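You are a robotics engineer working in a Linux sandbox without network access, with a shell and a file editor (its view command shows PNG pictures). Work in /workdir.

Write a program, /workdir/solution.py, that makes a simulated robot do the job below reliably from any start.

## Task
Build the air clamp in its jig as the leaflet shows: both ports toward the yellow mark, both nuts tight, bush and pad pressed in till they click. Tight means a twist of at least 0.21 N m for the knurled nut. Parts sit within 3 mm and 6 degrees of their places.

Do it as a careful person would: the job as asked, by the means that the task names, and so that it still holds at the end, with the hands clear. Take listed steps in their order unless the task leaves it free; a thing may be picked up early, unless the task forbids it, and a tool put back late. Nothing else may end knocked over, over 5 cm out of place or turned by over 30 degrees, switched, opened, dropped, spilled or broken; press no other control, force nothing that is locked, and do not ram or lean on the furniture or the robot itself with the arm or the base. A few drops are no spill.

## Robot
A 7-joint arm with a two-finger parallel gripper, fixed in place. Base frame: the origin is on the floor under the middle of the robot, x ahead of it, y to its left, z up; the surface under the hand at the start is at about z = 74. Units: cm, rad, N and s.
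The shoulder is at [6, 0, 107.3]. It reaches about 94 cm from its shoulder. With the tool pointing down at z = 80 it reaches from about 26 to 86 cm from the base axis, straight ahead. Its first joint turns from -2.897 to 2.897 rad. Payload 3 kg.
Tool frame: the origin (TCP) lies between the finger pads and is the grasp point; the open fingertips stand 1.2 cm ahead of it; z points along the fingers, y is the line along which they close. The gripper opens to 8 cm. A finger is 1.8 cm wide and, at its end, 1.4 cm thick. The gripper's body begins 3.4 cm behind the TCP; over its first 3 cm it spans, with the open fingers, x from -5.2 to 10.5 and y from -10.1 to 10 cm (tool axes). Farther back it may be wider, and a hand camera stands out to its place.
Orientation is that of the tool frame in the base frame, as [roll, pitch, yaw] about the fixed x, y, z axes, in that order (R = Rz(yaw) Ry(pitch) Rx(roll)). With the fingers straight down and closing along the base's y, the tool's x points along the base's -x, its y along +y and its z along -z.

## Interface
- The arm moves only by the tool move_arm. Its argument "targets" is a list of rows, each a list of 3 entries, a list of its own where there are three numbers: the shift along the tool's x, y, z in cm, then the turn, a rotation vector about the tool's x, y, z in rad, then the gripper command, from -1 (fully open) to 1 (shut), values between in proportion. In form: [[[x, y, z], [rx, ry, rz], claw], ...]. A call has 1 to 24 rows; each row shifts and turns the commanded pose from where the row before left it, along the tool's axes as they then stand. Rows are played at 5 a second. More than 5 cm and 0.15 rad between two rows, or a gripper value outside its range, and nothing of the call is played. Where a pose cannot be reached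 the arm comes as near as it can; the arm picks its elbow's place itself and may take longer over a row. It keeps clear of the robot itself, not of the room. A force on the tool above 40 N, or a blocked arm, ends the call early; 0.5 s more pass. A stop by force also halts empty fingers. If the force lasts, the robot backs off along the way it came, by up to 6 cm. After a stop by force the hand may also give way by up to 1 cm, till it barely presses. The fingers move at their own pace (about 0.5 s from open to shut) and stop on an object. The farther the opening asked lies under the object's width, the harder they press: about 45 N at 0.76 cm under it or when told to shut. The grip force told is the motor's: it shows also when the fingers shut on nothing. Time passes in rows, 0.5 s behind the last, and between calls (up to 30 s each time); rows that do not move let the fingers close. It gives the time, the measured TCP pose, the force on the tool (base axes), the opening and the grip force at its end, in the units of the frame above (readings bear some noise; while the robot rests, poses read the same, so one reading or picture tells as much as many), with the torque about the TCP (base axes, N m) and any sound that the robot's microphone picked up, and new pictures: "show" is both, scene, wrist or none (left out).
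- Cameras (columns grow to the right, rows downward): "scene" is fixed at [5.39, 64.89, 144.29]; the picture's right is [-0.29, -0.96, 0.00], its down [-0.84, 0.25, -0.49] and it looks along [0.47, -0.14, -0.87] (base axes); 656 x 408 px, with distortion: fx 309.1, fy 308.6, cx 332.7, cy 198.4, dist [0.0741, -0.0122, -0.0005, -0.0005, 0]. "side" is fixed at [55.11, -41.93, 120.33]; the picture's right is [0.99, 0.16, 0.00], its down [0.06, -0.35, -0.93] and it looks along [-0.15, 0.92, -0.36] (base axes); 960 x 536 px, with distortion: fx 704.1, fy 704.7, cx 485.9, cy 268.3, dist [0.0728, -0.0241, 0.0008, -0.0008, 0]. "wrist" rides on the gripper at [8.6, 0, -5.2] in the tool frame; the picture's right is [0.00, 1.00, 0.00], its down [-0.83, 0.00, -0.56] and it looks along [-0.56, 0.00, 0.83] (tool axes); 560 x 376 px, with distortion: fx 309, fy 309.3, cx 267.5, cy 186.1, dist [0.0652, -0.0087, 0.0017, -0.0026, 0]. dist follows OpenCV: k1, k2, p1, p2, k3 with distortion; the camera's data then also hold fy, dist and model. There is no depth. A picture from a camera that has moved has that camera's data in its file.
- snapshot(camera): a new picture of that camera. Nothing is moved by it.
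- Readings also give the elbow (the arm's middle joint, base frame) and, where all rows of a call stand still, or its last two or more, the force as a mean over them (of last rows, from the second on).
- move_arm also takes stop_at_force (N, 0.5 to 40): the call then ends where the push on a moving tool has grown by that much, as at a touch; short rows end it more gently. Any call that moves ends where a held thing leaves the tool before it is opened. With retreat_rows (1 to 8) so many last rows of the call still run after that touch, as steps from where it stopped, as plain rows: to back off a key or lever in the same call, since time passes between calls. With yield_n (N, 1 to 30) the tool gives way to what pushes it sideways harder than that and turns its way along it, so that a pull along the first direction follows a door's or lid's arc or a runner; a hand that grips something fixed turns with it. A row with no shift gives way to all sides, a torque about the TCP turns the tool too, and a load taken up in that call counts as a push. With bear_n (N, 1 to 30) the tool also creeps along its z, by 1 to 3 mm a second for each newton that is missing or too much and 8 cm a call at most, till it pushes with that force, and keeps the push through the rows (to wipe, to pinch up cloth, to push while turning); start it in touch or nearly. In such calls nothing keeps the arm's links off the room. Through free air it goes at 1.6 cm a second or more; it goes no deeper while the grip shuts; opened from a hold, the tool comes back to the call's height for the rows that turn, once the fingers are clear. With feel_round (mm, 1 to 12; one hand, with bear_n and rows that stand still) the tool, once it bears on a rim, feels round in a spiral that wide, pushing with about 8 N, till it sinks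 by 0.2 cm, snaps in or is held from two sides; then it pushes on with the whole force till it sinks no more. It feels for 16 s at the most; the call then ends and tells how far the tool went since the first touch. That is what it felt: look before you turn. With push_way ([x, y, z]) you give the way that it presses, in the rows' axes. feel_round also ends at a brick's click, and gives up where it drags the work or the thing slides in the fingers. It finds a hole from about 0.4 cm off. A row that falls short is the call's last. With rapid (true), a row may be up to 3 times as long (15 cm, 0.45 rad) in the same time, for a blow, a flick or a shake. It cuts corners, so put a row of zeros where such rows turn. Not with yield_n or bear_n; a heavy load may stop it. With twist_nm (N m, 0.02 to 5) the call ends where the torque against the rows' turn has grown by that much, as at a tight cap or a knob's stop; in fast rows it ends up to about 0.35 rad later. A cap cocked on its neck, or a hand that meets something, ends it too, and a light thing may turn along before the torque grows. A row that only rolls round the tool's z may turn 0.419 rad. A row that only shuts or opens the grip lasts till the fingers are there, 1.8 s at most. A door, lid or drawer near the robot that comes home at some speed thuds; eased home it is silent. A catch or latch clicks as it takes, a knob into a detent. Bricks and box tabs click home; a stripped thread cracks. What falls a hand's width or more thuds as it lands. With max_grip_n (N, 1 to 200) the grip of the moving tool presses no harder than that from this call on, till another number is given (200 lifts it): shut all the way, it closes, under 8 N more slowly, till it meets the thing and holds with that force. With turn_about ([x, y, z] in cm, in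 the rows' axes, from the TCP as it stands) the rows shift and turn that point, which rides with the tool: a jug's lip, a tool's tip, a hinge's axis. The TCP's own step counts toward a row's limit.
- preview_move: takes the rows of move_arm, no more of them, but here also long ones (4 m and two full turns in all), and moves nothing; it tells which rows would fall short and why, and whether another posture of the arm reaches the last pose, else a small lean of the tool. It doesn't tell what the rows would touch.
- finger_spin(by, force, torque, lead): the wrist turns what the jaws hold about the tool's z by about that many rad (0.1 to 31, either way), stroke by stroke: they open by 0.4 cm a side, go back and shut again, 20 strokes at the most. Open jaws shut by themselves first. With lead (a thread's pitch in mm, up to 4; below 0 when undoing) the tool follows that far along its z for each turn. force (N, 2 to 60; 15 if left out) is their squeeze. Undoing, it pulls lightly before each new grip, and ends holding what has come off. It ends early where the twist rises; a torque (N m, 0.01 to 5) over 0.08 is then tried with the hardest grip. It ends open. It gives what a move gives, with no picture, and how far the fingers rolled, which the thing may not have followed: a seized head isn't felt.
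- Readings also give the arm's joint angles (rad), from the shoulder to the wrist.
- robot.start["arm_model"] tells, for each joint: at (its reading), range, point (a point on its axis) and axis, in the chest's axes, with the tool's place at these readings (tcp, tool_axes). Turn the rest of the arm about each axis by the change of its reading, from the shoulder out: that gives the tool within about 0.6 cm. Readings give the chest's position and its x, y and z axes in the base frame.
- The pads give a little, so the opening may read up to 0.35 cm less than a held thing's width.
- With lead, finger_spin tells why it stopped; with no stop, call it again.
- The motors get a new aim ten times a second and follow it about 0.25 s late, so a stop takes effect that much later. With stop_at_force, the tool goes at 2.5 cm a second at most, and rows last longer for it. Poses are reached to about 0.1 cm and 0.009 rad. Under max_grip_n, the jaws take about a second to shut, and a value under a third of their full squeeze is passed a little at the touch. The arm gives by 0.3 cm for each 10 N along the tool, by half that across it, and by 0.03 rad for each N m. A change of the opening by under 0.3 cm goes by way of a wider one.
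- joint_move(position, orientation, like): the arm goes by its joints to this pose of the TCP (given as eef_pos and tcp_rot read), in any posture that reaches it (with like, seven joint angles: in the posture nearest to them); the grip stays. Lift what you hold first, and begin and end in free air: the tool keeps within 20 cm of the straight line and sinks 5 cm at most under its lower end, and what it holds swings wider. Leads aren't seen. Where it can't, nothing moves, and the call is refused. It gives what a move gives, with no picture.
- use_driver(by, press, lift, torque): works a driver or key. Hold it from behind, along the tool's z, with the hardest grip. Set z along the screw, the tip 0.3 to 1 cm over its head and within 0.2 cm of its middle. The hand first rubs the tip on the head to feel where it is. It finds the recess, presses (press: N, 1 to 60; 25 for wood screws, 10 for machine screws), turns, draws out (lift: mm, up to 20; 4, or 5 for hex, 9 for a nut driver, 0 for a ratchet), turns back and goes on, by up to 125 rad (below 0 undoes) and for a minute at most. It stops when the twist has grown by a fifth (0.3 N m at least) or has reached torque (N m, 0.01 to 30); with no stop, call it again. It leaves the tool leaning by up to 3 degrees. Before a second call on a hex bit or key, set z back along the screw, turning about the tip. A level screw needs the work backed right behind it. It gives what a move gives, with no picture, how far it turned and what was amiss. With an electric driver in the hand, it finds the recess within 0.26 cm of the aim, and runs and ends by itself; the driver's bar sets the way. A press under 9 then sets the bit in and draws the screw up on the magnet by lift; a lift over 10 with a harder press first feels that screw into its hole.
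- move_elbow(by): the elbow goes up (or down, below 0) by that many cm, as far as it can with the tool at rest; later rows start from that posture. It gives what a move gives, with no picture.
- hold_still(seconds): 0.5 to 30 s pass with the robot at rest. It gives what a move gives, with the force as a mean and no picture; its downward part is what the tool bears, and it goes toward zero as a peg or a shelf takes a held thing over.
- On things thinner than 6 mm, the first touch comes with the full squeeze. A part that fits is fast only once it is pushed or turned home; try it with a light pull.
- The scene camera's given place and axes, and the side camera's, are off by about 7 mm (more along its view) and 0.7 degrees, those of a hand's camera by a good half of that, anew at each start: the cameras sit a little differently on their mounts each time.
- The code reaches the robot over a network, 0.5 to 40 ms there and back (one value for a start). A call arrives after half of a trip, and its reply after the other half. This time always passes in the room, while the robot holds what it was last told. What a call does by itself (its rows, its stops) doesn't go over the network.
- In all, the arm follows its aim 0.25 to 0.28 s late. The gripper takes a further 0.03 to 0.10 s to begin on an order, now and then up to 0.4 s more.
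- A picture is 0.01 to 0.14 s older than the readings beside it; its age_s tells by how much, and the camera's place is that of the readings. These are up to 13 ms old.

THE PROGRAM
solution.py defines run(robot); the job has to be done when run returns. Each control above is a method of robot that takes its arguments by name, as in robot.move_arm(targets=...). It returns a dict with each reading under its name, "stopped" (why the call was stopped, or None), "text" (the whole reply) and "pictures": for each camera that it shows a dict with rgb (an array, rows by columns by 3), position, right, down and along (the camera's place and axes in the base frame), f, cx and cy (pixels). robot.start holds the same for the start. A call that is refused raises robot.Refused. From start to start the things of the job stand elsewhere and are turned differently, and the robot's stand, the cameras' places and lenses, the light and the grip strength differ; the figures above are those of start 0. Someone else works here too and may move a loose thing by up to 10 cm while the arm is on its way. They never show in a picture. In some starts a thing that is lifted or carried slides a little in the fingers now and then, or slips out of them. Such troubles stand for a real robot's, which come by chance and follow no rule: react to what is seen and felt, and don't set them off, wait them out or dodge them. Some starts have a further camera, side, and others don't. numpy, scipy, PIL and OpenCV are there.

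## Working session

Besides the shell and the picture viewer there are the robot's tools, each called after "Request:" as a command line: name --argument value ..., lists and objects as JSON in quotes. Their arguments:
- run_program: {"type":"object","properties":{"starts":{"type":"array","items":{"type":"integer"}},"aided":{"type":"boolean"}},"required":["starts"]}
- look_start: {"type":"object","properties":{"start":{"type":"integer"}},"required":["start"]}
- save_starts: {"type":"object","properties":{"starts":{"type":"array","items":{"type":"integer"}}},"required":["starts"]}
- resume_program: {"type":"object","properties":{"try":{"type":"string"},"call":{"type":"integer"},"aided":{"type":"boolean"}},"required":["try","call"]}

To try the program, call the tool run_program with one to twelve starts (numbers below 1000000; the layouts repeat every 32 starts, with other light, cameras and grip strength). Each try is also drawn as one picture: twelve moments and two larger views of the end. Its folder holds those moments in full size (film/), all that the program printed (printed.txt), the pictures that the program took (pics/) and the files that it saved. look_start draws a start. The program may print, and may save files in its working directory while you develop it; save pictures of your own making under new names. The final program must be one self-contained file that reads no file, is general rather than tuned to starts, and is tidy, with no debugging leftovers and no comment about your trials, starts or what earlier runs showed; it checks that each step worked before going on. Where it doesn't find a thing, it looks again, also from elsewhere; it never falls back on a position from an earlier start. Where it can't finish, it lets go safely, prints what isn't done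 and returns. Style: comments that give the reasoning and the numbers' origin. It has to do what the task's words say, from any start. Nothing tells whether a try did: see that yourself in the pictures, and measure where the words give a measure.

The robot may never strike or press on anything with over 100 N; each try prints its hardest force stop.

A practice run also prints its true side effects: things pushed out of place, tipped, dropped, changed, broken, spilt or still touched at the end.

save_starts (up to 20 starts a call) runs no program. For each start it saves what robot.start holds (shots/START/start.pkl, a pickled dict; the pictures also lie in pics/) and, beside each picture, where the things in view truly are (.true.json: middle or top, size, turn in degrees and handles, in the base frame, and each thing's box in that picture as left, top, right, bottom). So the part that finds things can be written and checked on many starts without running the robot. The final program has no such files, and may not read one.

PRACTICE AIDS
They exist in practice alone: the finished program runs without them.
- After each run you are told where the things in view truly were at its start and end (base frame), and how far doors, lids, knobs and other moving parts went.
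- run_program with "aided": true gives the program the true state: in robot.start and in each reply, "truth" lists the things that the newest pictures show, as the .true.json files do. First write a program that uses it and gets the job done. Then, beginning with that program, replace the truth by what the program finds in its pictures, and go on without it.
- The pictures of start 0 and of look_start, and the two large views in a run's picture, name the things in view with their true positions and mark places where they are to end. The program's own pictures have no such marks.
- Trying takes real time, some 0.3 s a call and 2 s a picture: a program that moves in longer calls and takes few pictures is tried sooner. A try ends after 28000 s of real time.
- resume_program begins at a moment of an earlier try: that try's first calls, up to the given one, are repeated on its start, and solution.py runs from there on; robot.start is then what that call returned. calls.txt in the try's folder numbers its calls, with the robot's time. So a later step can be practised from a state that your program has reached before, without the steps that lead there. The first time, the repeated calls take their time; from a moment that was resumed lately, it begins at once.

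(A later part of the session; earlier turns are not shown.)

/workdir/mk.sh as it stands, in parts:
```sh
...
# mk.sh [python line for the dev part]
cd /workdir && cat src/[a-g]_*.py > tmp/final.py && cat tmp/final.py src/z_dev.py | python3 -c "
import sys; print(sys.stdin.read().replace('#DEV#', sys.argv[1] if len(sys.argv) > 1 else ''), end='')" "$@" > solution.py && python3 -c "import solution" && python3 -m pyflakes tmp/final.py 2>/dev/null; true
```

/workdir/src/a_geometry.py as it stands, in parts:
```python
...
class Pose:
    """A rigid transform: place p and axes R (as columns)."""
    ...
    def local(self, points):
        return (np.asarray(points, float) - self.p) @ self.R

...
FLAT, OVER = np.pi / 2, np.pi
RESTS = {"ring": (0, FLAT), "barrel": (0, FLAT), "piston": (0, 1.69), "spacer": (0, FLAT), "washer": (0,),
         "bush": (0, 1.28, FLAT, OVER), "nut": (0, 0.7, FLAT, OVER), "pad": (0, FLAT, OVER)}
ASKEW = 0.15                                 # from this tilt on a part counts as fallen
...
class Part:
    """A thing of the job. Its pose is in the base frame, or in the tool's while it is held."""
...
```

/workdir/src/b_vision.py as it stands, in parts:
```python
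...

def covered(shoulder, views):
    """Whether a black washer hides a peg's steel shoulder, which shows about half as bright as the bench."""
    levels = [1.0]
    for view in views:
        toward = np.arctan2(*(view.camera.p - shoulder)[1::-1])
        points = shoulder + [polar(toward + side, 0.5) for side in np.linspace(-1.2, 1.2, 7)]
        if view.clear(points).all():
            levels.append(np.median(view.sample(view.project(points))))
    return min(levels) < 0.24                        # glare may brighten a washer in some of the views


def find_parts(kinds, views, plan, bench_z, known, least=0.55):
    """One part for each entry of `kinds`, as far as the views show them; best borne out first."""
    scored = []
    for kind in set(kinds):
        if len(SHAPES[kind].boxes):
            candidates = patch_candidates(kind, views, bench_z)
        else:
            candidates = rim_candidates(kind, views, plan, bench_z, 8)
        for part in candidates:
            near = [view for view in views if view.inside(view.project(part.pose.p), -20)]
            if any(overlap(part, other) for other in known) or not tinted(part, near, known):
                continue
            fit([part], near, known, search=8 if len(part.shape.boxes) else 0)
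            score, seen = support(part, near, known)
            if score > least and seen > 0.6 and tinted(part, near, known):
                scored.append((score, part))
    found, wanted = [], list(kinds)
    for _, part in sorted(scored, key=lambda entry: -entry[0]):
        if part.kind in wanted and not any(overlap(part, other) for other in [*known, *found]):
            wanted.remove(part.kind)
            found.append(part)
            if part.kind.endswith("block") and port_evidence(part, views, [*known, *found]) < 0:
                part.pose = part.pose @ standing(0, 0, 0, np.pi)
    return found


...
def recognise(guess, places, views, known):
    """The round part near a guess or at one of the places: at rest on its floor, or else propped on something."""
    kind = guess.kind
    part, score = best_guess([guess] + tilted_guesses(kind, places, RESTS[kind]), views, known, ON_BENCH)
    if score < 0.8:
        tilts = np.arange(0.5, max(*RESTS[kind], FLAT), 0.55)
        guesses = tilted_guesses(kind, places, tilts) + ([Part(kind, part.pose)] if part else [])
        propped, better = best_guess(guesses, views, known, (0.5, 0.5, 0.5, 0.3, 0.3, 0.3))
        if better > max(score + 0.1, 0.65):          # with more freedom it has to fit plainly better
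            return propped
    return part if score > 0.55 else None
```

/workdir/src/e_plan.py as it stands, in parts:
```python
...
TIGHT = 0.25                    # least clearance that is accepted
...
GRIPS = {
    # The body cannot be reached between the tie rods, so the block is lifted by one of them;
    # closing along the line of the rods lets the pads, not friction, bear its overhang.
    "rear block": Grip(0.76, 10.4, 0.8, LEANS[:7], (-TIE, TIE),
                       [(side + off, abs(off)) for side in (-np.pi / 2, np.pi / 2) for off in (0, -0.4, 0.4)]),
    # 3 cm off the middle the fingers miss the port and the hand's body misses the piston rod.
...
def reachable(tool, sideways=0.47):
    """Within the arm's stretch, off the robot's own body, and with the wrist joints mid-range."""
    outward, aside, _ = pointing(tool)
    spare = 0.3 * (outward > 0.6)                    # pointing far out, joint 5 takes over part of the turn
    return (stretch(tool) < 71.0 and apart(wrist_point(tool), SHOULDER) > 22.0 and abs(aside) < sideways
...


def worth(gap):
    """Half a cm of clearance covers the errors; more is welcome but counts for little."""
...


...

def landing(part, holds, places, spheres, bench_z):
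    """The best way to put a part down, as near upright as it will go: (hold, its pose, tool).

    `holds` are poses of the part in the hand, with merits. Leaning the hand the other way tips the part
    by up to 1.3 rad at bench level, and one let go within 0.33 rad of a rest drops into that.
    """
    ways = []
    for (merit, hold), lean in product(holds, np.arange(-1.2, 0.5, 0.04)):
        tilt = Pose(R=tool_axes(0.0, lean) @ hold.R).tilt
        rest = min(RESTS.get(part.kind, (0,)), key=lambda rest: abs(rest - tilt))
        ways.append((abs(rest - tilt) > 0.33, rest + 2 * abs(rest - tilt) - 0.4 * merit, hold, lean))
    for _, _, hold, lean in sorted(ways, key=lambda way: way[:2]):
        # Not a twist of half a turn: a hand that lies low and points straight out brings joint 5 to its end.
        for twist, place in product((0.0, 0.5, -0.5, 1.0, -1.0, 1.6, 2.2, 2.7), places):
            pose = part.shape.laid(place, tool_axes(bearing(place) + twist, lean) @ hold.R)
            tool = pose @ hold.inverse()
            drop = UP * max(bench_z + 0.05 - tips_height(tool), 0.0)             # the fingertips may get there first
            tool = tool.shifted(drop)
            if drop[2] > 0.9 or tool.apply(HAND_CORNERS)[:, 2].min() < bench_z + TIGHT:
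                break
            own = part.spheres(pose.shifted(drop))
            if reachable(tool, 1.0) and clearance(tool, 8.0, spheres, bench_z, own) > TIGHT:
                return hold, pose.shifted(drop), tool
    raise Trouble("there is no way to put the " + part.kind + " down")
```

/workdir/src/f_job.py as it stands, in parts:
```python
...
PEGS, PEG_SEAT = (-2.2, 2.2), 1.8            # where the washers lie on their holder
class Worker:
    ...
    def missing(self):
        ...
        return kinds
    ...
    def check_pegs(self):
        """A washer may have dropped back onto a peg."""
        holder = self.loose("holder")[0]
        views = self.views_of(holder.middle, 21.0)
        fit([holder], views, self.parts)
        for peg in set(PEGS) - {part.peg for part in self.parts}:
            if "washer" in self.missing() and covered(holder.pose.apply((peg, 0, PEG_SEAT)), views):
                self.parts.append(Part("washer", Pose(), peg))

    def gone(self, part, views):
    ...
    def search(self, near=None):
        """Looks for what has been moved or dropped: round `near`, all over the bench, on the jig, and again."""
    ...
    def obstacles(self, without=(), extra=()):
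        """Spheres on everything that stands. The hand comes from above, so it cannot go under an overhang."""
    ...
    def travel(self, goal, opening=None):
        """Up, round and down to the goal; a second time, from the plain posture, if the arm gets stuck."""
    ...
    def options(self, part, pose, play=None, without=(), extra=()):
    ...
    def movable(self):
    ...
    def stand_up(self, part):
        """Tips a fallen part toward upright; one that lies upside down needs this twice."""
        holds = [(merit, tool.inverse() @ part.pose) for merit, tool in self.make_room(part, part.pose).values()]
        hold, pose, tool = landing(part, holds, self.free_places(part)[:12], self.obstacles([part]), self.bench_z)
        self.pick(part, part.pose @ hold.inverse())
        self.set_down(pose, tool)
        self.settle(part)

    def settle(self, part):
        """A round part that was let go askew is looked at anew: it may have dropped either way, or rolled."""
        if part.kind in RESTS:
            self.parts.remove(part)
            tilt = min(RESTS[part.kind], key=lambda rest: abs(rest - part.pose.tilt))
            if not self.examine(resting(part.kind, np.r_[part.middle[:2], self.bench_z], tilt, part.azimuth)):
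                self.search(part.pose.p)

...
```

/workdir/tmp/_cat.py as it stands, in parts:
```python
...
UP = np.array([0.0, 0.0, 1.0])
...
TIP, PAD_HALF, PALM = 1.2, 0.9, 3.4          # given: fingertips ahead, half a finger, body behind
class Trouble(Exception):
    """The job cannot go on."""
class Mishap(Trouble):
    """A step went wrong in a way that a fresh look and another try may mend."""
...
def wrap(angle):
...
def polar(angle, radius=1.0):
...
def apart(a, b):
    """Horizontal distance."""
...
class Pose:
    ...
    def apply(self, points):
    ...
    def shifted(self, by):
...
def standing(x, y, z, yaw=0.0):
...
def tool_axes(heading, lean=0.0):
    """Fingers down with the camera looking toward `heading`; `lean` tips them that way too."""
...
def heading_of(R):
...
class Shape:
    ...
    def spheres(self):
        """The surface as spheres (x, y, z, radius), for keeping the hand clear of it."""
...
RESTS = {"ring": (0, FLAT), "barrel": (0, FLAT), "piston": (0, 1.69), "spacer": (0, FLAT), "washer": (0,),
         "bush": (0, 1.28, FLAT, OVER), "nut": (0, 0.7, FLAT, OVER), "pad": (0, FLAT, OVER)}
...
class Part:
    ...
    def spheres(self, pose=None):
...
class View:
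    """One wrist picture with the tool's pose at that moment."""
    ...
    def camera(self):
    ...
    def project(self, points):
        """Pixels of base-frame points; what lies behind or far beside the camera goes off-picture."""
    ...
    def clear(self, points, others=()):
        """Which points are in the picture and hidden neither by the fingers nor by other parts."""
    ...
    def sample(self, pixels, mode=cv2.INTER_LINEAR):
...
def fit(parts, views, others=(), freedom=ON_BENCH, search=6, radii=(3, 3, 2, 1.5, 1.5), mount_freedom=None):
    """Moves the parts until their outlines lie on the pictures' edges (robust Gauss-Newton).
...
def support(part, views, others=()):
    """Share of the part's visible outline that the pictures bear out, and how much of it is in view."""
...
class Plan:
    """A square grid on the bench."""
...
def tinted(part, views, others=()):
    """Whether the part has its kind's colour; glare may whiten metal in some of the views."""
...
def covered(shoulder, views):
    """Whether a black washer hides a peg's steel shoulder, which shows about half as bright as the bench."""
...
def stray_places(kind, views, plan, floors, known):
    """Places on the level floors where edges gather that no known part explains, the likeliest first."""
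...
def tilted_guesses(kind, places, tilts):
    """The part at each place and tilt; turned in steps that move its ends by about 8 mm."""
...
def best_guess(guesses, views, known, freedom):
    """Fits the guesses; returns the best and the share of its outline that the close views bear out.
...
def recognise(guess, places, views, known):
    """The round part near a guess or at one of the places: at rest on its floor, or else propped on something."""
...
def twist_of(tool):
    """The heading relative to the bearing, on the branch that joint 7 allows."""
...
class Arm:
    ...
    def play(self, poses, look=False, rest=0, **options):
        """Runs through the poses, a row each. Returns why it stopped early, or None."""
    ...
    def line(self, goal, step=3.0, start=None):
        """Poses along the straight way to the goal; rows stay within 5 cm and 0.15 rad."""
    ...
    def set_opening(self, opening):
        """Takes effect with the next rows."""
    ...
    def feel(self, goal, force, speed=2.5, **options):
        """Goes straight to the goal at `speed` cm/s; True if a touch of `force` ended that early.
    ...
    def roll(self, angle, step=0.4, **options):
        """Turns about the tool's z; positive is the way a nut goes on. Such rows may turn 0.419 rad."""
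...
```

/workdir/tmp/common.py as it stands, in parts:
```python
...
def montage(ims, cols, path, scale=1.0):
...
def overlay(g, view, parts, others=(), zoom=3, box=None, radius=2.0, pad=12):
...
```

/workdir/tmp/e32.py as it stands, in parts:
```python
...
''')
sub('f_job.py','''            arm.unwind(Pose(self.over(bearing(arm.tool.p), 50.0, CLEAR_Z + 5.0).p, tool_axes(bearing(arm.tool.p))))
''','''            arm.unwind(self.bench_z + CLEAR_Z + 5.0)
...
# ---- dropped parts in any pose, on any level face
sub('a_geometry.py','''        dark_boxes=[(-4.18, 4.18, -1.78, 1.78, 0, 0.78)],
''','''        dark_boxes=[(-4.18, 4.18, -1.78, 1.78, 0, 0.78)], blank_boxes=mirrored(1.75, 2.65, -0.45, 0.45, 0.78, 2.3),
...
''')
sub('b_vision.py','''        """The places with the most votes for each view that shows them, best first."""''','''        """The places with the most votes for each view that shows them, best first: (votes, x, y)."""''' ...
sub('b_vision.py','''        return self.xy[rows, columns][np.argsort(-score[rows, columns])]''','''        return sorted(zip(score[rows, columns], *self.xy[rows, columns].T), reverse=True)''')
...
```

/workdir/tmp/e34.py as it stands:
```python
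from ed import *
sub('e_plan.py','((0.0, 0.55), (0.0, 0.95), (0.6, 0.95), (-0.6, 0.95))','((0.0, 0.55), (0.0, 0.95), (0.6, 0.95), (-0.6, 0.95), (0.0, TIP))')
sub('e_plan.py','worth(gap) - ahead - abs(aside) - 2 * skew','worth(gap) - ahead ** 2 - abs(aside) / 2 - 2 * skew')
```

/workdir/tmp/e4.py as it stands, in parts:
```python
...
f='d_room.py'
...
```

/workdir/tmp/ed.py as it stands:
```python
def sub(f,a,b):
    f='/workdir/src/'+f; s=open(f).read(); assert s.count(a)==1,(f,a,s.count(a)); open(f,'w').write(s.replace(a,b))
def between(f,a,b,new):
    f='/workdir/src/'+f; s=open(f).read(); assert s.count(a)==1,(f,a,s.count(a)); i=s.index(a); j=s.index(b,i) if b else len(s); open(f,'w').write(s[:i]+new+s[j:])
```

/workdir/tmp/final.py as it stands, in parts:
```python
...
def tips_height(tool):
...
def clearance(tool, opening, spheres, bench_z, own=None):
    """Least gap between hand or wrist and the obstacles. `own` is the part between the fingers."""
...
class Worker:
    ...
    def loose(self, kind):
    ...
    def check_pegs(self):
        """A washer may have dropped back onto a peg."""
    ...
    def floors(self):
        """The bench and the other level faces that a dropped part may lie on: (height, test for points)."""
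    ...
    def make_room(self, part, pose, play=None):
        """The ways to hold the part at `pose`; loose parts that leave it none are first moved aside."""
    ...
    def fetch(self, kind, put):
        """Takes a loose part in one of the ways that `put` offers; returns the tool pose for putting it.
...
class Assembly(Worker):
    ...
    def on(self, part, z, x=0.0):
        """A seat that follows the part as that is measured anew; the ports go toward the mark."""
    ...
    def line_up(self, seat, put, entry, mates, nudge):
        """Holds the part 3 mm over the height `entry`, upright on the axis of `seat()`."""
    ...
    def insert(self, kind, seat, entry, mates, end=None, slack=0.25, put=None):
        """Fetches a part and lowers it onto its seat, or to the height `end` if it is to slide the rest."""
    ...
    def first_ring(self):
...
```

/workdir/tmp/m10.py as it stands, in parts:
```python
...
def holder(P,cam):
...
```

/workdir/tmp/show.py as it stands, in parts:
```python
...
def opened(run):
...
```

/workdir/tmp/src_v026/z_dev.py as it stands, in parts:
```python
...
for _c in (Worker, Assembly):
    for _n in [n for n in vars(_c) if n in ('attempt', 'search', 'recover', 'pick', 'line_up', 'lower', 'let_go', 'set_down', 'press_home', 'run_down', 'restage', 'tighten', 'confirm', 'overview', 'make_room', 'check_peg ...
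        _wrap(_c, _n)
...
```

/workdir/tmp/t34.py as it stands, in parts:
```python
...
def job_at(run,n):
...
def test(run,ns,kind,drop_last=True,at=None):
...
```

View /workdir/tmp/o.png

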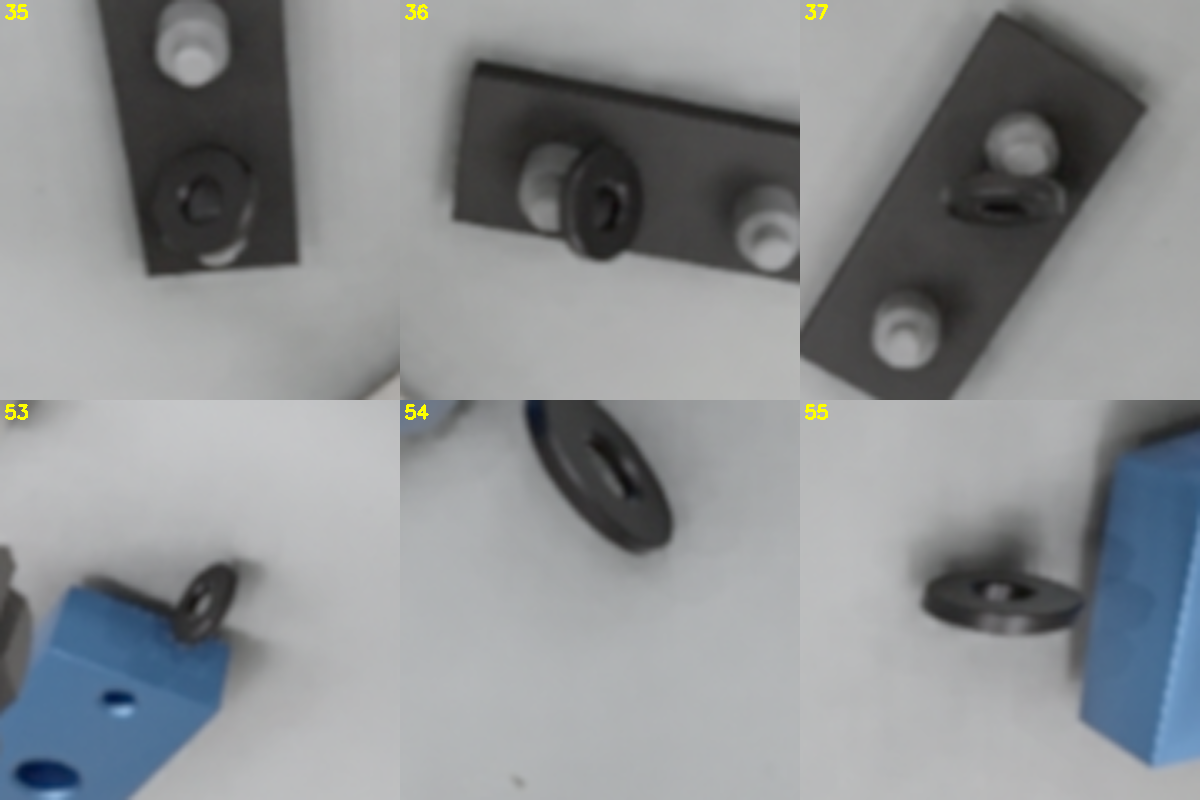

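```bash
cd /workdir/tmp; cat > t37.py <<'E'
from show import *
import re
for d in sorted(glob.glob('/workdir/runs/02[348]_*')):
    L=open(d+'/log.txt').read(); run=d.split('/')[-1]
    hits=re.findall(r'> check_pegs.*?fit v(\d+)/(\d) holder',L,re.S)
    if not hits: continue
    D,get=opened(run)
    for n,k in hits:
        n,k=int(n),int(k); vs=[get(i)[0] for i in range(n-k+1,n+1)]; h=[f for f in get(n)[1] if f.kind=='holder'][0]
        out=[]
        for peg in (-2.2,2.2):
            sh=h.pose.apply((peg,0,1.8)); lv=[]
            for view in vs:
                toward=np.arctan2(*(view.camera.p-sh)[1::-1]); pts=sh+[polar(toward+s,0.5) for s in np.linspace(-1.2,1.2,7)]
                lv.append(np.median(view.sample(view.project(pts))) if view.clear(pts).all() else -1)
            out.append(np.array(lv))
        print(run,n,*out)
E
python3 t37.py
```

```text
024_start44 21 [0.5  0.48 0.5 ] [0.1  0.24 0.14]
024_start44 37 [0.51 0.5  0.49] [0.64 0.5  0.51]
024_start44 56 [0.5  0.53 0.54] [0.62 0.53 0.52]
024_start48 21 [0.49 0.51 0.59] [0.09 0.17 0.21]
024_start48 37 [0.51 0.47 0.57] [0.09 0.17 0.22]
024_start49 21 [0.1  0.16 0.36] [0.1  0.17 0.27]
024_start49 34 [0.53 0.48 0.52] [0.57 0.44 0.54]
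024_start52 21 [0.66 0.57 0.52] [0.11 0.18 0.26]
024_start58 21 [0.64 0.6  0.63] [0.11 0.26 0.27]
028_start44 21 [0.54 0.47 0.52] [0.1  0.24 0.12]
028_start44 37 [0.1  0.17 0.45] [0.6  0.51 0.5 ]
028_start48 21 [0.55 0.49 0.6 ] [0.09 0.17 0.23]
028_start48 37 [0.53 0.48 0.6 ] [0.62 0.5  0.54]
028_start52 21 [0.61 0.55 0.49] [0.11 0.18 0.27]
028_start52 40 [0.61 0.55 0.49] [0.1  0.17 0.26]
028_start58 21 [0.66 0.54 0.64] [0.11 0.25 0.27]
028_start58 37 [0.62 0.55 0.65] [0.68 0.53 0.62]
```

```bash
cd /workdir/tmp; cat > e35.py <<'E'
from ed import *
sub('a_geometry.py','''"spacer": (0, FLAT), "washer": (0,),
         "bush"''','''"spacer": (0, FLAT), "washer": (0, FLAT),
         "bush"''')
E
python3 e35.py; cat > t38.py <<'E'
from t34 import *
for d in sorted(glob.glob('/workdir/runs/02[48]_*')):
    L=open(d+'/log.txt').read(); run=d.split('/')[-1]
    for n,k in re.findall(r'> check_pegs.*?fit v(\d+)/(\d) holder',L,re.S):
        n,k=int(n),int(k); D,j=job_at(run,n); vs=[View(D['views'][i]['reading'],j.arm.mount) for i in range(n-k+1,n+1)]
        j.parts=[p for p in j.parts if p.kind!='washer']
        h=j.loose('holder')[0] if j.loose('holder') else [p for p in j.parts if p.kind=='holder'][0]; fit([h],vs,j.parts)
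        for peg in (-2.2,2.2):
            sh=h.pose.apply((peg,0,1.8))
            if covered(sh,vs):
                guess=Part('washer',Pose(sh)); t=time.time()
                places=stray_places('washer',vs,Plan(sh,2.0,0.15),j.floors(),j.parts)[:2]
                p=recognise(guess,places,vs,j.parts)
                print(run,n,peg,'seated sup %.2f'%support(Part('washer',Pose(sh)),vs,j.parts)[0],p and ('tilt %.2f'%p.pose.tilt,h.pose.local(p.middle),'%.2f'%support(p,vs,j.parts)[0]),'%.0fs'%(time.time()-t))
j,part,views=test('028_start52',(53,54,55),'washer')
E
python3 t38.py
```

```text
024_start44 21 2.2 seated sup 0.60 ('tilt 0.00', array([ 2.22, -0.02,  2.  ]), '0.65') 4s
024_start48 21 2.2 seated sup 0.64 ('tilt 0.00', array([2.27, 0.03, 2.  ]), '0.75') 5s
024_start48 37 2.2 seated sup 0.63 ('tilt 0.00', array([2.28, 0.03, 2.  ]), '0.75') 5s
024_start49 21 -2.2 seated sup 0.61 ('tilt 0.00', array([-2.21, -0.01,  2.  ]), '0.59') 5s
024_start49 21 2.2 seated sup 0.68 ('tilt 0.00', array([2.22, 0.01, 2.  ]), '0.69') 5s
024_start52 21 2.2 seated sup 0.63 ('tilt 0.00', array([2.23, 0.04, 2.  ]), '0.60') 5s
024_start58 21 2.2 seated sup 0.79 ('tilt 0.00', array([2.26, 0.01, 2.  ]), '0.77') 4s
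028_start44 21 2.2 seated sup 0.61 ('tilt 0.00', array([2.23, 0.  , 2.  ]), '0.61') 5s
028_start44 37 -2.2 seated sup 0.12 None 4s
028_start48 21 2.2 seated sup 0.65 ('tilt 0.00', array([2.22, 0.01, 2.  ]), '0.65') 5s
028_start52 21 2.2 seated sup 0.65 ('tilt 0.00', array([2.22, 0.01, 2.  ]), '0.65') 5s
028_start52 40 2.2 seated sup 0.65 ('tilt 0.00', array([2.22, 0.03, 2.  ]), '0.65') 6s
028_start58 21 2.2 seated sup 0.80 ('tilt 0.00', array([2.23, 0.02, 2.  ]), '0.80') 4s
028_start52 (53, 54, 55) places [[66.3, 44.3, 74.8], [64.8, 41.4, 74.8]] ->  5.7s
```

```bash
cd /workdir/tmp; cat > t39.py <<'E'
from t34 import *
for n in (24,27,30,43,46,49,55,58,61):
    D,j=job_at('028_start52',n); print(n,j.parts[-1].kind,j.parts[-1].pose.p)
    if apart(j.parts[-1].pose.p,(74,36))<4: test('028_start52',(n-2,n-1,n),'washer')
for d in sorted(glob.glob('/workdir/runs/02[48]_*')):
    L=open(d+'/log.txt').read(); run=d.split('/')[-1]
    for n,k in re.findall(r'> check_pegs.*?fit v(\d+)/(\d) holder',L,re.S):
        n,k=int(n),int(k); D,j=job_at(run,n); vs=[View(D['views'][i]['reading'],j.arm.mount) for i in range(n-k+1,n+1)]
        j.parts=[p for p in j.parts if p.kind!='washer']
        h=[p for p in j.parts if p.kind=='holder'][0]; fit([h],vs,j.parts)
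        print(run,n,[(bool(covered(h.pose.apply((peg,0,1.8)),vs)),'%.2f'%support(Part('washer',h.pose@standing(peg,0,1.8)),vs,j.parts)[0],tinted(Part('washer',h.pose@standing(peg,0,1.8)),vs,j.parts)) for peg in (-2.2,2.2)])
E
python3 t39.py
```

```text
24 washer [40.96 44.25 74.99]
27 washer [46.66 50.25 74.99]
30 washer [52.36 33.15 74.99]
43 washer [58.06 38.7  74.99]
46 washer [74.26 36.15 73.99]
028_start52 (44, 45, 46) places [[74.1, 36.2, 74.0], [74.9, 33.6, 76.6]] -> middle [73.97 36.03 75.14] tilt 1.57 floor 73.99 sup 0.90/1.00 options 0 best [] 3.7s
49 washer [77.11 29.55 76.57]
55 washer [64.66 46.05 74.77]
58 washer [64.96 42.3  74.77]
61 washer [65.86 43.65 74.77]
024_start44 21 [(False, '0.08', np.True_), (True, '0.60', np.True_)]
024_start44 37 [(False, '0.09', np.True_), (False, '0.11', np.True_)]
024_start44 56 [(False, '0.09', np.True_), (False, '0.12', np.True_)]
024_start48 21 [(False, '0.26', np.True_), (True, '0.62', np.True_)]
024_start48 37 [(False, '0.22', np.True_), (True, '0.64', np.True_)]
024_start49 21 [(True, '0.60', np.True_), (True, '0.64', np.True_)]
024_start49 34 [(False, '0.17', np.True_), (False, '0.14', np.True_)]
024_start52 21 [(False, '0.20', np.True_), (True, '0.63', np.True_)]
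024_start58 21 [(False, '0.21', np.True_), (True, '0.80', np.True_)]
028_start44 21 [(False, '0.10', np.True_), (True, '0.60', np.True_)]
028_start44 37 [(True, '0.12', np.True_), (False, '0.11', np.True_)]
028_start48 21 [(False, '0.21', np.True_), (True, '0.64', np.True_)]
028_start48 37 [(False, '0.21', np.True_), (False, '0.19', np.True_)]
028_start52 21 [(False, '0.20', np.True_), (True, '0.64', np.True_)]
028_start52 40 [(False, '0.18', np.True_), (True, '0.66', np.True_)]
028_start58 21 [(False, '0.19', np.True_), (True, '0.78', np.True_)]
028_start58 37 [(False, '0.19', np.True_), (False, '0.21', np.True_)]
```

```bash
cd /workdir/tmp; cat > e36.py <<'E'
from ed import *
between('b_vision.py','def covered','def find_parts','')
sub('f_job.py','''            if "washer" in self.missing() and covered(holder.pose.apply((peg, 0, PEG_SEAT)), views):
                self.parts.append(Part("washer", Pose(), peg))
''','''            washer = Part("washer", holder.pose @ standing(peg, 0, PEG_SEAT), peg)
            if "washer" in self.missing() and support(washer, views, self.parts)[0] > 0.42:
                self.parts.append(washer)
''')
sub('f_job.py','''"""A washer may have dropped back onto a peg."""''','''"""A washer may have dropped back onto a peg. It shows 0.6 of its outline there, a bare peg 0.25."""''')
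sub('e_plan.py','def landing(','''def shove(part, spheres, bench_z):
    """Start and end of a stroke with the shut fingertips that moves a part by 2 cm toward open space.

    It is pushed near its top and best along its axis: that way it topples or slides, and does not roll.
    """
    own, walls, ways = part.spheres(), spheres[spheres[:, 2] > part.floor + 0.3], []
    level = own[:, 2].max() - 0.5
    upper, turns = own[own[:, 2] > level, :3], np.arange(12) * np.pi / 6
    for turn, heading, lean in product(turns, turns, GRIPS["ring"].leans):
        way, R = polar(part.azimuth + turn), tool_axes(part.azimuth + heading, lean)
        tool = Pose(upper[np.argmin(upper @ way)] - TIP * R[:, 2], R)
        ends = [tool.shifted(UP * (level - tips_height(tool)) + along * way) for along in (-2.2, 0.8)]
        gap = min(clearance(end, 0.0, spheres, bench_z, own) if reachable(end) else 0.0 for end in ends)
        if gap > TIGHT:
            room = np.hypot(*(walls[:, :3] - part.middle - 2.0 * way)[:, :2].T).min()
            ways.append((worth(gap) + 0.4 * min(room, 4.0) - 0.5 * abs(np.sin(turn)) - 0.5 * abs(lean), ends))
    if not ways:
        raise Trouble("the " + part.kind + " has lodged where the fingers cannot get at it")
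    return max(ways, key=lambda way: way[0])[1]


def landing(''')
sub('f_job.py','''        """Tips a fallen part toward upright; one that lies upside down needs this twice."""
''','''        """Tips a fallen part toward upright; one that lies upside down needs this twice."""
        if not self.options(part, part.pose, None, self.movable()):
            return self.dislodge(part)
''')
sub('f_job.py','''    def settle(self, part):
''','''    def dislodge(self, part):
        """Pushes a part that no grip gets at off whatever it leans on, and finds it again."""
        start, end = shove(part, self.obstacles([part]), self.bench_z)
        self.travel(start.shifted(UP * 5.0), 0.1)
        self.arm.feel(start, 6.0)
        self.arm.feel(end, 8.0, 1.5, rest=2)
        self.arm.feel(self.arm.aim.shifted(UP * 5.0), 10.0)
        self.parts.remove(part)
        self.search(part.middle)

    def settle(self, part):
''')
E
python3 e36.py; cat > t40.py <<'E'
from t34 import *
import t34
def sh(j,part):
    t=time.time()
    try:
        a,b=shove(part,j.obstacles([part]),j.bench_z)
        print('   shove from',a.p-part.middle,'to',b.p-part.middle,'dir-az %.2f'%wrap(np.arctan2(*(b.p-a.p)[1::-1])-part.azimuth),'lean %.2f'%np.arccos(-a.R[2,2]),'twist %.2f'%twist_of(a),'gap',[round(clearance(e,0,j.obstacles([part]),74,part.spheres()),2) for e in (a,b)],'%.1fs'%(time.time()-t))
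    except Trouble as e: print('  ',e)
    print('   options w/o movable',len(j.options(part,part.pose,None,j.movable())))
j,part,views=test('028_start52',(44,45,46),'washer'); sh(j,part)
j,part,views=test('024_start58',(22,23,24),'washer'); sh(j,part)
j,part,views=test('028_start44',(35,36,37),'washer',False,(61.3,55.4,74.8)); part and sh(j,part)
D,j=job_at('026_start65',25); r=[p for p in j.parts if p.kind=='ring' and p.pose.p[2]>75][0]; j.parts.remove(r); j.parts.append(r)
t34.job_at=lambda *x:(D,j); j,part,views=test('026_start65',(23,24,25),'ring'); sh(j,part)
E
python3 t40.py
```

```text
028_start52 (44, 45, 46) places [[74.1, 36.2, 74.0], [74.9, 33.6, 76.6]] -> middle [73.97 36.03 75.14] tilt 1.57 floor 73.99 sup 0.90/1.00 options 0 best [] 4.0s
   shove from [-2.33 -0.62  1.82] to [0.46 0.48 1.82] dir-az -3.14 lean 0.00 twist 1.45 gap [1.5, 0.72] 5.4s
   options w/o movable 38
024_start58 (22, 23, 24) places [[51.9, 56.1, 74.0], [50.9, 55.4, 74.8]] -> middle [51.45 55.74 74.87] tilt 0.67 floor 74.00 sup 0.88/0.98 options 1 best [(np.float64(-1.35), (35, 0.0))] landing tilt 0.21 hold [ 0.  -0.   1.2] 9.5s
   shove from [-2.11 -2.64  1.69] to [-0.17 -0.35  1.69] dir-az 0.00 lean 0.15 twist 0.51 gap [0.25, 0.39] 8.0s
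   options w/o movable 2
028_start44 (35, 36, 37) places [[61.6, 54.4, 74.8], [58.0, 54.4, 74.8]] ->  5.9s
026_start65 (23, 24, 25) places [[54.9, 36.7, 77.0]] -> middle [55.45 36.33 78.06] tilt 0.39 floor 77.12 sup 0.94/0.97 options 0 best [] 9.1s
   shove from [-0.11 -3.97  1.91] to [-0.56 -1.01  1.91] dir-az -0.52 lean 0.85 twist 3.23 gap [2.11, 0.71] 10.8s
   options w/o movable 0
```

```bash
cd /workdir/tmp; cat > t41.py <<'E'
from t34 import *
D,j=job_at('028_start44',37); views=[View(D['views'][n]['reading'],j.arm.mount) for n in (35,36,37)]
j.parts=[p for p in j.parts if p.kind!='washer']; h=[p for p in j.parts if p.kind=='holder'][0]; fit([h],views,j.parts)
print(np.round(stray_places('washer',views,Plan((61.3,55.4),4.6,0.15),j.floors(),j.parts),1))
pl=[np.array((61.3,55.4,74.8))]
p,s=best_guess(tilted_guesses('washer',pl,np.arange(0.5,FLAT,0.55)),views,j.parts,(0.5,0.5,0.5,0.3,0.3,0.3)); print(p.middle,p.pose.tilt,s,support(p,views,j.parts))
ims=[]
for v in views:
    c=v.project(p.middle); r=40; v.image=v.image**0.6
    ims.append(overlay(g,v,[p],j.parts,zoom=200/r,box=tuple(np.r_[c-r,c+r].astype(int))))
montage(ims,3,'o.png')
E
python3 t41.py
```

```text
[[61.6 54.2 74.8]
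 [57.7 54.4 74.8]
 [63.3 56.4 74.8]
 [64.6 55.4 74. ]
 [61.5 58.  74. ]
 [61.4 53.4 74. ]]
[61.44 55.42 75.86] 0.9006139851694265 0.5057471264367817 (np.float64(0.5057471264367817), np.float64(0.978021978021978))
```

View /workdir/tmp/o.png

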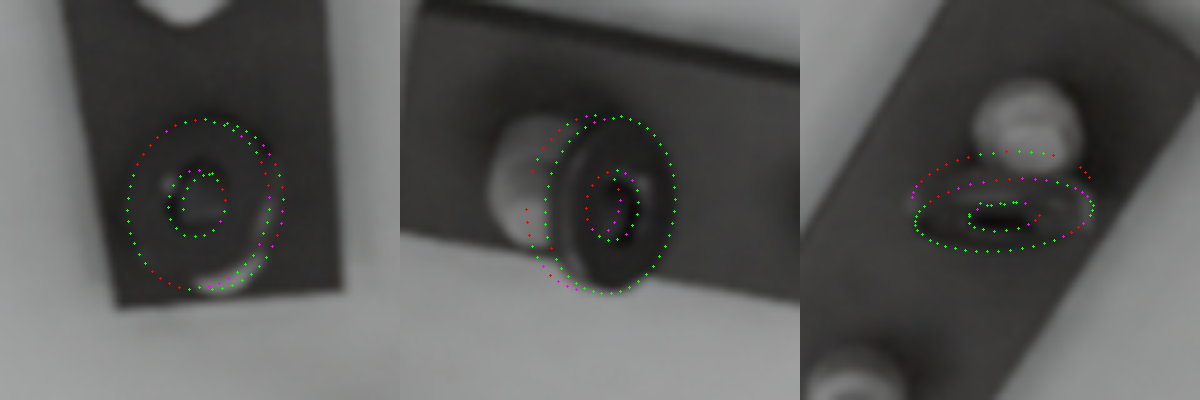

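```bash
cd /workdir/tmp; cat > e37.py <<'E'
from ed import *
sub('b_vision.py','np.arange(0.5, max(*RESTS[kind], FLAT), 0.55)','np.arange(0.45, max(RESTS[kind]), 0.4)')
E
python3 e37.py; sed -i 's/np.arange(0.5,FLAT,0.55)/np.arange(0.45,FLAT,0.4)/' t41.py; python3 t41.py; python3 t34.py | cut -c1-190; python3 - <<'E'
import sys; sys.path.insert(0,'/workdir/tmp')
from t34 import *
test('028_start44',(35,36,37),'washer',False,(61.3,55.4,74.8))
E
```

```text
[[61.6 54.2 74.8]
 [57.7 54.4 74.8]
 [63.3 56.4 74.8]
 [64.6 55.4 74. ]
 [61.5 58.  74. ]
 [61.4 53.4 74. ]]
[61.45 55.43 75.83] 0.8839238311376932 0.5115384615384615 (np.float64(0.5115384615384615), np.float64(0.9782608695652174))
024_start48 (19, 20, 21) places [[59.3, 48.0, 74.8], [60.3, 43.8, 74.8]] -> middle [58.75 48.44 74.99] tilt 0.00 floor 74.79 sup 0.72/0.73 options 7 best [(np.float64(0.46), -0.15), (np.floa
024_start52 (22, 23, 24) places [[58.2, 39.2, 75.0], [58.7, 41.9, 74.0]] -> middle [58.27 41.47 74.62] tilt 0.42 floor 73.97 sup 0.68/0.97 options 7 best [(np.float64(-0.74), (1, -0.3)), (np
024_start58 (22, 23, 24) places [[51.9, 56.1, 74.0], [50.9, 55.4, 74.8]] -> middle [51.45 55.74 74.87] tilt 0.67 floor 74.00 sup 0.88/0.98 options 1 best [(np.float64(-1.33), (35, 0.0))] lan
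024_start44 (38, 39, 40) places [[53.6, 50.4, 75.0], [56.6, 52.9, 74.0]] -> middle [56.66 53.52 74.66] tilt 0.45 floor 73.98 sup 0.79/1.00 options 15 best [(np.float64(-0.27), (16, 0.25)), (
024_start44 (22, 23, 24) places [[64.2, 60.3, 74.0], [63.8, 56.0, 74.8]] -> middle [64.19 60.36 74.2 ] tilt 0.00 floor 74.00 sup 0.92/1.00 options 3 best [(np.float64(0.26), -0.45), (np.floa
026_start65 (23, 24, 25) places [[54.9, 36.7, 77.0]] -> middle [55.46 36.32 78.08] tilt 0.40 floor 77.13 sup 0.93/0.96 options 0 best [] 13.1s
024_start52 (25, 26, 27) places [[40.5, 33.0, 74.0]] ->  5.8s
026_start65 (32, 33, 34) places [[44.8, 52.9, 74.0], [54.1, 44.6, 74.0]] -> middle [46.84 53.62 76.35] tilt 1.57 floor 74.02 sup 0.86/1.00 options 8 best [(np.float64(0.49), (0, 0.0)), (np.f
028_start44 (35, 36, 37) places [[61.6, 54.4, 74.8], [58.0, 54.4, 74.8]] ->  8.0s
```

```bash
cd /workdir/tmp; cat > e38.py <<'E'
from ed import *
sub('b_vision.py','np.arange(0.45, max(RESTS[kind]), 0.4)','np.arange(0.5, max(RESTS[kind]), 0.55)')
sub('z_dev.py',"'stand_up', 'wrench',","'stand_up', 'dislodge', 'wrench',")
s=open('/workdir/src/z_dev.py').read()
s+='''def _rdrop(j):
    """lets the first ring go beside the spigot"""
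    if not getattr(j, '_rd', 0):
        j._rd = 1
        rng = np.random.default_rng(int(j.jig.pose.p[0] * 1e4))
        rear = j.built['rear block']; seat = j.on(rear, 2.6)
        put = j.make_room(j.loose('ring')[0], seat(), 0.25); tool = j.fetch('ring', put)
        j.line_up(seat, tool, rear.pose.p[2] + 3.2 + rng.uniform(0.3, 1.5), [rear], (0, 0))
        back = -polar(heading_of(j.arm.aim.R))
        j.arm.play(j.arm.line(j.arm.aim.shifted(back * rng.uniform(0.5, 1.5))), rest=2)
        part = j.held
        j.arm.set_opening(3.6); j.arm.play([], rest=4)
        j.parts.remove(part); j.held = None
        j.arm.play(j.arm.line(j.arm.aim.shifted(UP * 4.0)))
        raise Mishap('dropped on purpose')
    j.first_ring()
'''
open('/workdir/src/z_dev.py','w').write(s)
E
python3 e38.py; cd ..; ./mk.sh "Assembly.steps = lambda self: [('rear', self.rear_block), ('ring', partial(_rdrop, self))]"
```

```text
(no output)
```

Request:
run_program --starts '[65,34,40,44,49]'

```text
start 65: the program ran to its end; ended at 278 s after 106 calls; force stops 0; side effects: none; picture: runs/029_start65/film.png
truly, at the start (base frame, cm): rear end block middle [39.3, 56.8, 80.6], turned 148.0 degrees; buffer ring middle [38.5, 40.8, 74.4], turned 61.0 degrees; cylinder barrel middle [54.6, 54.9, 78.0], turned -102.0 degrees; piston rod middle [23.9, 49.4, 80.3], turned -35.0 degrees; stroke spacer middle [30.7, 35.0, 75.0], turned -144.0 degrees; buffer ring middle [50.0, 13.0, 74.4], turned -154.0 degrees; front end block middle [75.7, 31.4, 75.3], turned -66.0 degrees; flat washer middle [65.5, 43.6, 76.0], turned -43.0 degrees; flat washer middle [68.7, 40.6, 76.0], turned -43.0 degrees; rod bush middle [43.1, 27.9, 75.1], turned -107.0 degrees; pressure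 pad middle [38.4, 31.9, 75.0], turned 140.0 degrees; knurled nut middle [70.0, 23.6, 74.9], turned -53.0 degrees; knurled nut middle [74.5, 11.7, 74.9], turned -99.0 degrees; washer holder middle [67.1, 42.1, 75.2], turned -43.0 degrees
truly, at the end (base frame, cm): rear end block middle [56.4, 34.4, 81.6], turned -45.0 degrees; buffer ring middle [57.0, 34.9, 78.0], turned -144.0 degrees; cylinder barrel middle [54.6, 54.9, 78.0], turned -102.0 degrees; piston rod middle [23.9, 49.4, 80.3], turned -35.0 degrees; stroke spacer middle [30.7, 35.0, 75.0], turned -144.0 degrees; buffer ring middle [62.2, 13.9, 74.4], turned -1.0 degrees; front end block middle [75.7, 31.4, 75.3], turned -66.0 degrees; flat washer middle [65.5, 43.6, 76.0], turned -43.0 degrees; flat washer middle [68.7, 40.6, 76.0], turned -43.0 degrees; rod bush middle [43.1, 27.9, 75.1], turned -107.0 degrees; pressure pad middle [38.4, 31.9, 75.0], turned 140.0 degrees; knurled nut middle [70.0, 23.6, 74.9], turned -53.0 degrees; knurled nut middle [74.5, 11.7, 74.9], turned -99.0 degrees; washer holder middle [67.1, 42.1, 75.2], turned -43.0 degrees; leaflet middle [87.2, 47.7, 87.3], turned -46.0 degrees
ring: dropped on purpose.

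start 34: the program ran to its end; ended at 368 s after 131 calls; force stops 0; side effects: clamp rear is still touched; picture: runs/029_start34/film.png
truly, at the start (base frame, cm): rear end block middle [40.9, 68.0, 80.6], turned -42.0 degrees; buffer ring middle [51.8, 25.8, 74.4], turned -60.0 degrees; cylinder barrel middle [51.5, 59.4, 78.0], turned -4.0 degrees; piston rod middle [34.6, 36.5, 80.3], turned 99.0 degrees; stroke spacer middle [50.4, 33.1, 75.0], turned 48.0 degrees; buffer ring middle [27.9, 47.1, 74.4], turned -91.0 degrees; front end block middle [66.9, 11.7, 75.3], turned -143.0 degrees; flat washer middle [63.6, 50.6, 76.0], turned -45.0 degrees; flat washer middle [66.7, 47.5, 76.0], turned -45.0 degrees; rod bush middle [37.9, 53.6, 75.1], turned -79.0 degrees; pressure pad middle [73.2, 24.1, 75.0], turned 25.0 degrees; knurled nut middle [75.2, 34.1, 74.9], turned 78.0 degrees; knurled nut middle [63.2, 25.4, 74.9], turned 92.0 degrees
truly, at the end (base frame, cm): rear end block middle [61.5, 43.9, 106.1], turned -43.0 degrees; buffer ring middle [51.8, 25.8, 74.4], turned -60.0 degrees; cylinder barrel middle [51.5, 59.4, 78.0], turned -4.0 degrees; piston rod middle [34.6, 36.5, 80.3], turned 99.0 degrees; stroke spacer middle [50.4, 33.1, 75.0], turned 48.0 degrees; buffer ring middle [61.4, 43.7, 76.5], turned 136.0 degrees; front end block middle [66.9, 11.7, 75.3], turned -143.0 degrees; flat washer middle [63.6, 50.6, 76.0], turned -45.0 degrees; flat washer middle [66.7, 47.5, 76.0], turned -45.0 degrees; rod bush middle [37.9, 53.6, 75.1], turned -79.0 degrees; pressure pad middle [73.2, 24.1, 75.0], turned 25.0 degrees; knurled nut middle [75.2, 34.1, 74.9], turned 78.0 degrees; knurled nut middle [63.2, 25.4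, 74.9], turned 92.0 degrees; washer holder middle [65.2, 49.1, 75.2], turned -45.0 degrees; leaflet middle [72.3, 70.4, 87.3], turned -42.0 degrees
ring: dropped on purpose.
ring: the arm touched something on its way to the ring.
ring: the arm touched something on its way to the ring.
ring: the arm touched something on its way to the ring.
ring: the arm touched something on its way to the ring.
ring: the arm touched something on its way to the ring.
ring: the arm touched something on its way to the ring.
Stopped: it went wrong too often. Not done: ring.

start 40: the program ran to its end; ended at 477 s after 176 calls; force stops 0; side effects: none; picture: runs/029_start40/film.png
truly, at the start (base frame, cm): rear end block middle [44.0, 59.4, 80.6], turned -140.0 degrees; buffer ring middle [28.8, 39.4, 74.4], turned 76.0 degrees; cylinder barrel middle [32.9, 53.1, 78.0], turned -71.0 degrees; piston rod middle [31.3, 68.0, 80.3], turned -87.0 degrees; stroke spacer middle [56.7, 15.6, 75.0], turned -80.0 degrees; buffer ring middle [34.8, 35.6, 74.4], turned -15.0 degrees; front end block middle [64.6, 28.6, 75.3], turned 44.0 degrees; flat washer middle [63.7, 44.3, 76.0], turned -70.0 degrees; flat washer middle [65.2, 40.1, 76.0], turned -70.0 degrees; rod bush middle [23.7, 45.8, 75.1], turned 162.0 degrees; pressure pad middle [36.0, 44.4, 75.0], turned -174.0 degrees; knurled nut middle [53.7, 24.4, 74.9], turned 118.0 degrees; knurled nut middle [40.8, 25.0, 74.9], turned -154.0 degrees; washer holder middle [64.4, 42.2, 75.2], turned -70.0 degrees
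truly, at the end (base frame, cm): rear end block middle [59.0, 47.6, 81.1], turned -77.0 degrees; buffer ring middle [55.1, 47.4, 74.6], turned 178.0 degrees; cylinder barrel middle [32.9, 53.1, 78.0], turned -71.0 degrees; piston rod middle [31.3, 68.0, 80.3], turned -87.0 degrees; stroke spacer middle [56.7, 15.6, 75.0], turned -80.0 degrees; buffer ring middle [49.7, 42.1, 75.4], turned 10.0 degrees; front end block middle [64.6, 28.6, 75.3], turned 44.0 degrees; flat washer middle [64.1, 44.3, 76.0], turned -74.0 degrees; flat washer middle [65.3, 40.1, 76.0], turned -75.0 degrees; rod bush middle [23.7, 45.8, 75.1], turned 162.0 degrees; pressure pad middle [36.0, 44.4, 75.0], turned -174.0 degrees; knurled nut middle [53.7, 24.4, 74.9], turned 118.0 degrees; knurled nut middle [40.8, 25.0, 74.9], turned -154.0 degrees; leaflet middle [76.5, 51.7, 87.3], turned -45.0 degrees; washer holder middle [64.7, 42.2, 75.2], turned -74.0 degrees
ring: dropped on purpose.
ring: the ring is not in its place.
ring: the arm touched something on its way to the ring.
ring: the arm touched something on its way to the ring.
ring: the arm touched something on its way to the ring.
ring: the ring is not where it was.
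ring: the arm touched something on its way to the ring.
Stopped: it went wrong too often. Not done: ring.

start 44: the program ran to its end; ended at 328 s after 134 calls; force stops 0; side effects: none; picture: runs/029_start44/film.png
truly, at the start (base frame, cm): rear end block middle [29.2, 43.0, 80.6], turned 90.0 degrees; buffer ring middle [45.2, 66.1, 74.4], turned -59.0 degrees; cylinder barrel middle [40.9, 47.1, 78.0], turned 150.0 degrees; piston rod middle [49.0, 30.2, 80.3], turned -173.0 degrees; stroke spacer middle [51.2, 51.2, 75.0], turned 84.0 degrees; buffer ring middle [44.4, 53.5, 74.4], turned 8.0 degrees; front end block middle [74.2, 28.8, 75.3], turned -130.0 degrees; flat washer middle [57.9, 55.9, 76.0], turned -5.0 degrees; flat washer middle [62.2, 55.5, 76.0], turned -5.0 degrees; rod bush middle [60.9, 26.7, 75.1], turned 85.0 degrees; pressure pad middle [51.7, 23.9, 75.0], turned 86.0 degrees; knurled nut middle [46.1, 42.6, 74.9], turned -20.0 degrees; knurled nut middle [66.1, 32.8, 74.9], turned -8.0 degrees
truly, at the end (base frame, cm): rear end block middle [56.4, 41.4, 81.6], turned -45.0 degrees; buffer ring middle [57.0, 42.0, 78.0], turned -177.0 degrees; cylinder barrel middle [40.9, 47.1, 78.0], turned 150.0 degrees; piston rod middle [66.3, 15.6, 80.3], turned 163.0 degrees; stroke spacer middle [51.2, 51.2, 75.0], turned 84.0 degrees; buffer ring middle [44.4, 53.5, 74.4], turned 8.0 degrees; front end block middle [74.2, 28.8, 75.3], turned -130.0 degrees; flat washer middle [57.9, 55.9, 76.0], turned -5.0 degrees; flat washer middle [62.2, 55.5, 76.0], turned -5.0 degrees; rod bush middle [60.9, 26.7, 75.1], turned 85.0 degrees; pressure pad middle [51.7, 23.9, 75.0], turned 86.0 degrees; knurled nut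 middle [46.1, 42.6, 74.9], turned -20.0 degrees; knurled nut middle [66.1, 32.8, 74.9], turned -8.0 degrees; washer holder middle [60.1, 55.7, 75.2], turned -5.0 degrees; leaflet middle [77.8, 63.0, 87.3], turned -50.0 degrees
ring: dropped on purpose.

start 49: the program ran to its end; ended at 442 s after 180 calls; force stops 0; side effects: none; picture: runs/029_start49/film.png
truly, at the start (base frame, cm): rear end block middle [35.7, 56.5, 80.6], turned 62.0 degrees; buffer ring middle [48.1, 18.6, 74.4], turned -132.0 degrees; cylinder barrel middle [26.5, 60.1, 78.0], turned -134.0 degrees; piston rod middle [16.0, 57.4, 80.3], turned 178.0 degrees; stroke spacer middle [54.6, 32.8, 75.0], turned 45.0 degrees; buffer ring middle [33.0, 67.0, 74.4], turned 22.0 degrees; front end block middle [57.9, 26.1, 75.3], turned -131.0 degrees; flat washer middle [52.8, 47.5, 76.0], turned -64.0 degrees; flat washer middle [54.8, 43.6, 76.0], turned -64.0 degrees; rod bush middle [33.5, 34.0, 75.1], turned 114.0 degrees; pressure pad middle [26.3, 45.0, 75.0], turned 10.0 degrees; knurled nut middle [28.8, 26.9, 74.9], turned 47.0 degrees; knurled nut middle [53.7, 13.0, 74.9], turned -155.0 degrees; washer holder middle [53.8, 45.6, 75.2], turned -64.0 degrees
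truly, at the end (base frame, cm): rear end block middle [42.2, 41.5, 81.6], turned -45.0 degrees; buffer ring middle [40.6, 74.3, 74.4], turned -30.0 degrees; cylinder barrel middle [26.5, 60.1, 78.0], turned -134.0 degrees; piston rod middle [16.0, 57.4, 80.3], turned 178.0 degrees; stroke spacer middle [54.6, 32.8, 75.0], turned 45.0 degrees; buffer ring middle [42.8, 42.1, 78.0], turned 119.0 degrees; front end block middle [57.9, 26.1, 75.3], turned -131.0 degrees; flat washer middle [52.8, 47.5, 76.0], turned -64.0 degrees; flat washer middle [54.8, 43.6, 76.0], turned -64.0 degrees; rod bush middle [33.5, 34.0, 75.1], turned 114.0 degrees; pressure pad middle [26.3, 45.0, 75.0], turned 10.0 degrees; knurled nut middle [28.8, 26.9, 74.9], turned 47.0 degrees; knurled nut middle [53.7, 13.0, 74.9], turned -155.0 degrees; washer holder middle [53.8, 45.6, 75.2], turned -64.0 degrees; leaflet middle [62.6, 61.9, 87.3], turned -35.0 degrees
rear: the rear block slipped out.
ring: dropped on purpose.
ring: the ring slipped out.
ring: the ring is not in its place.
```

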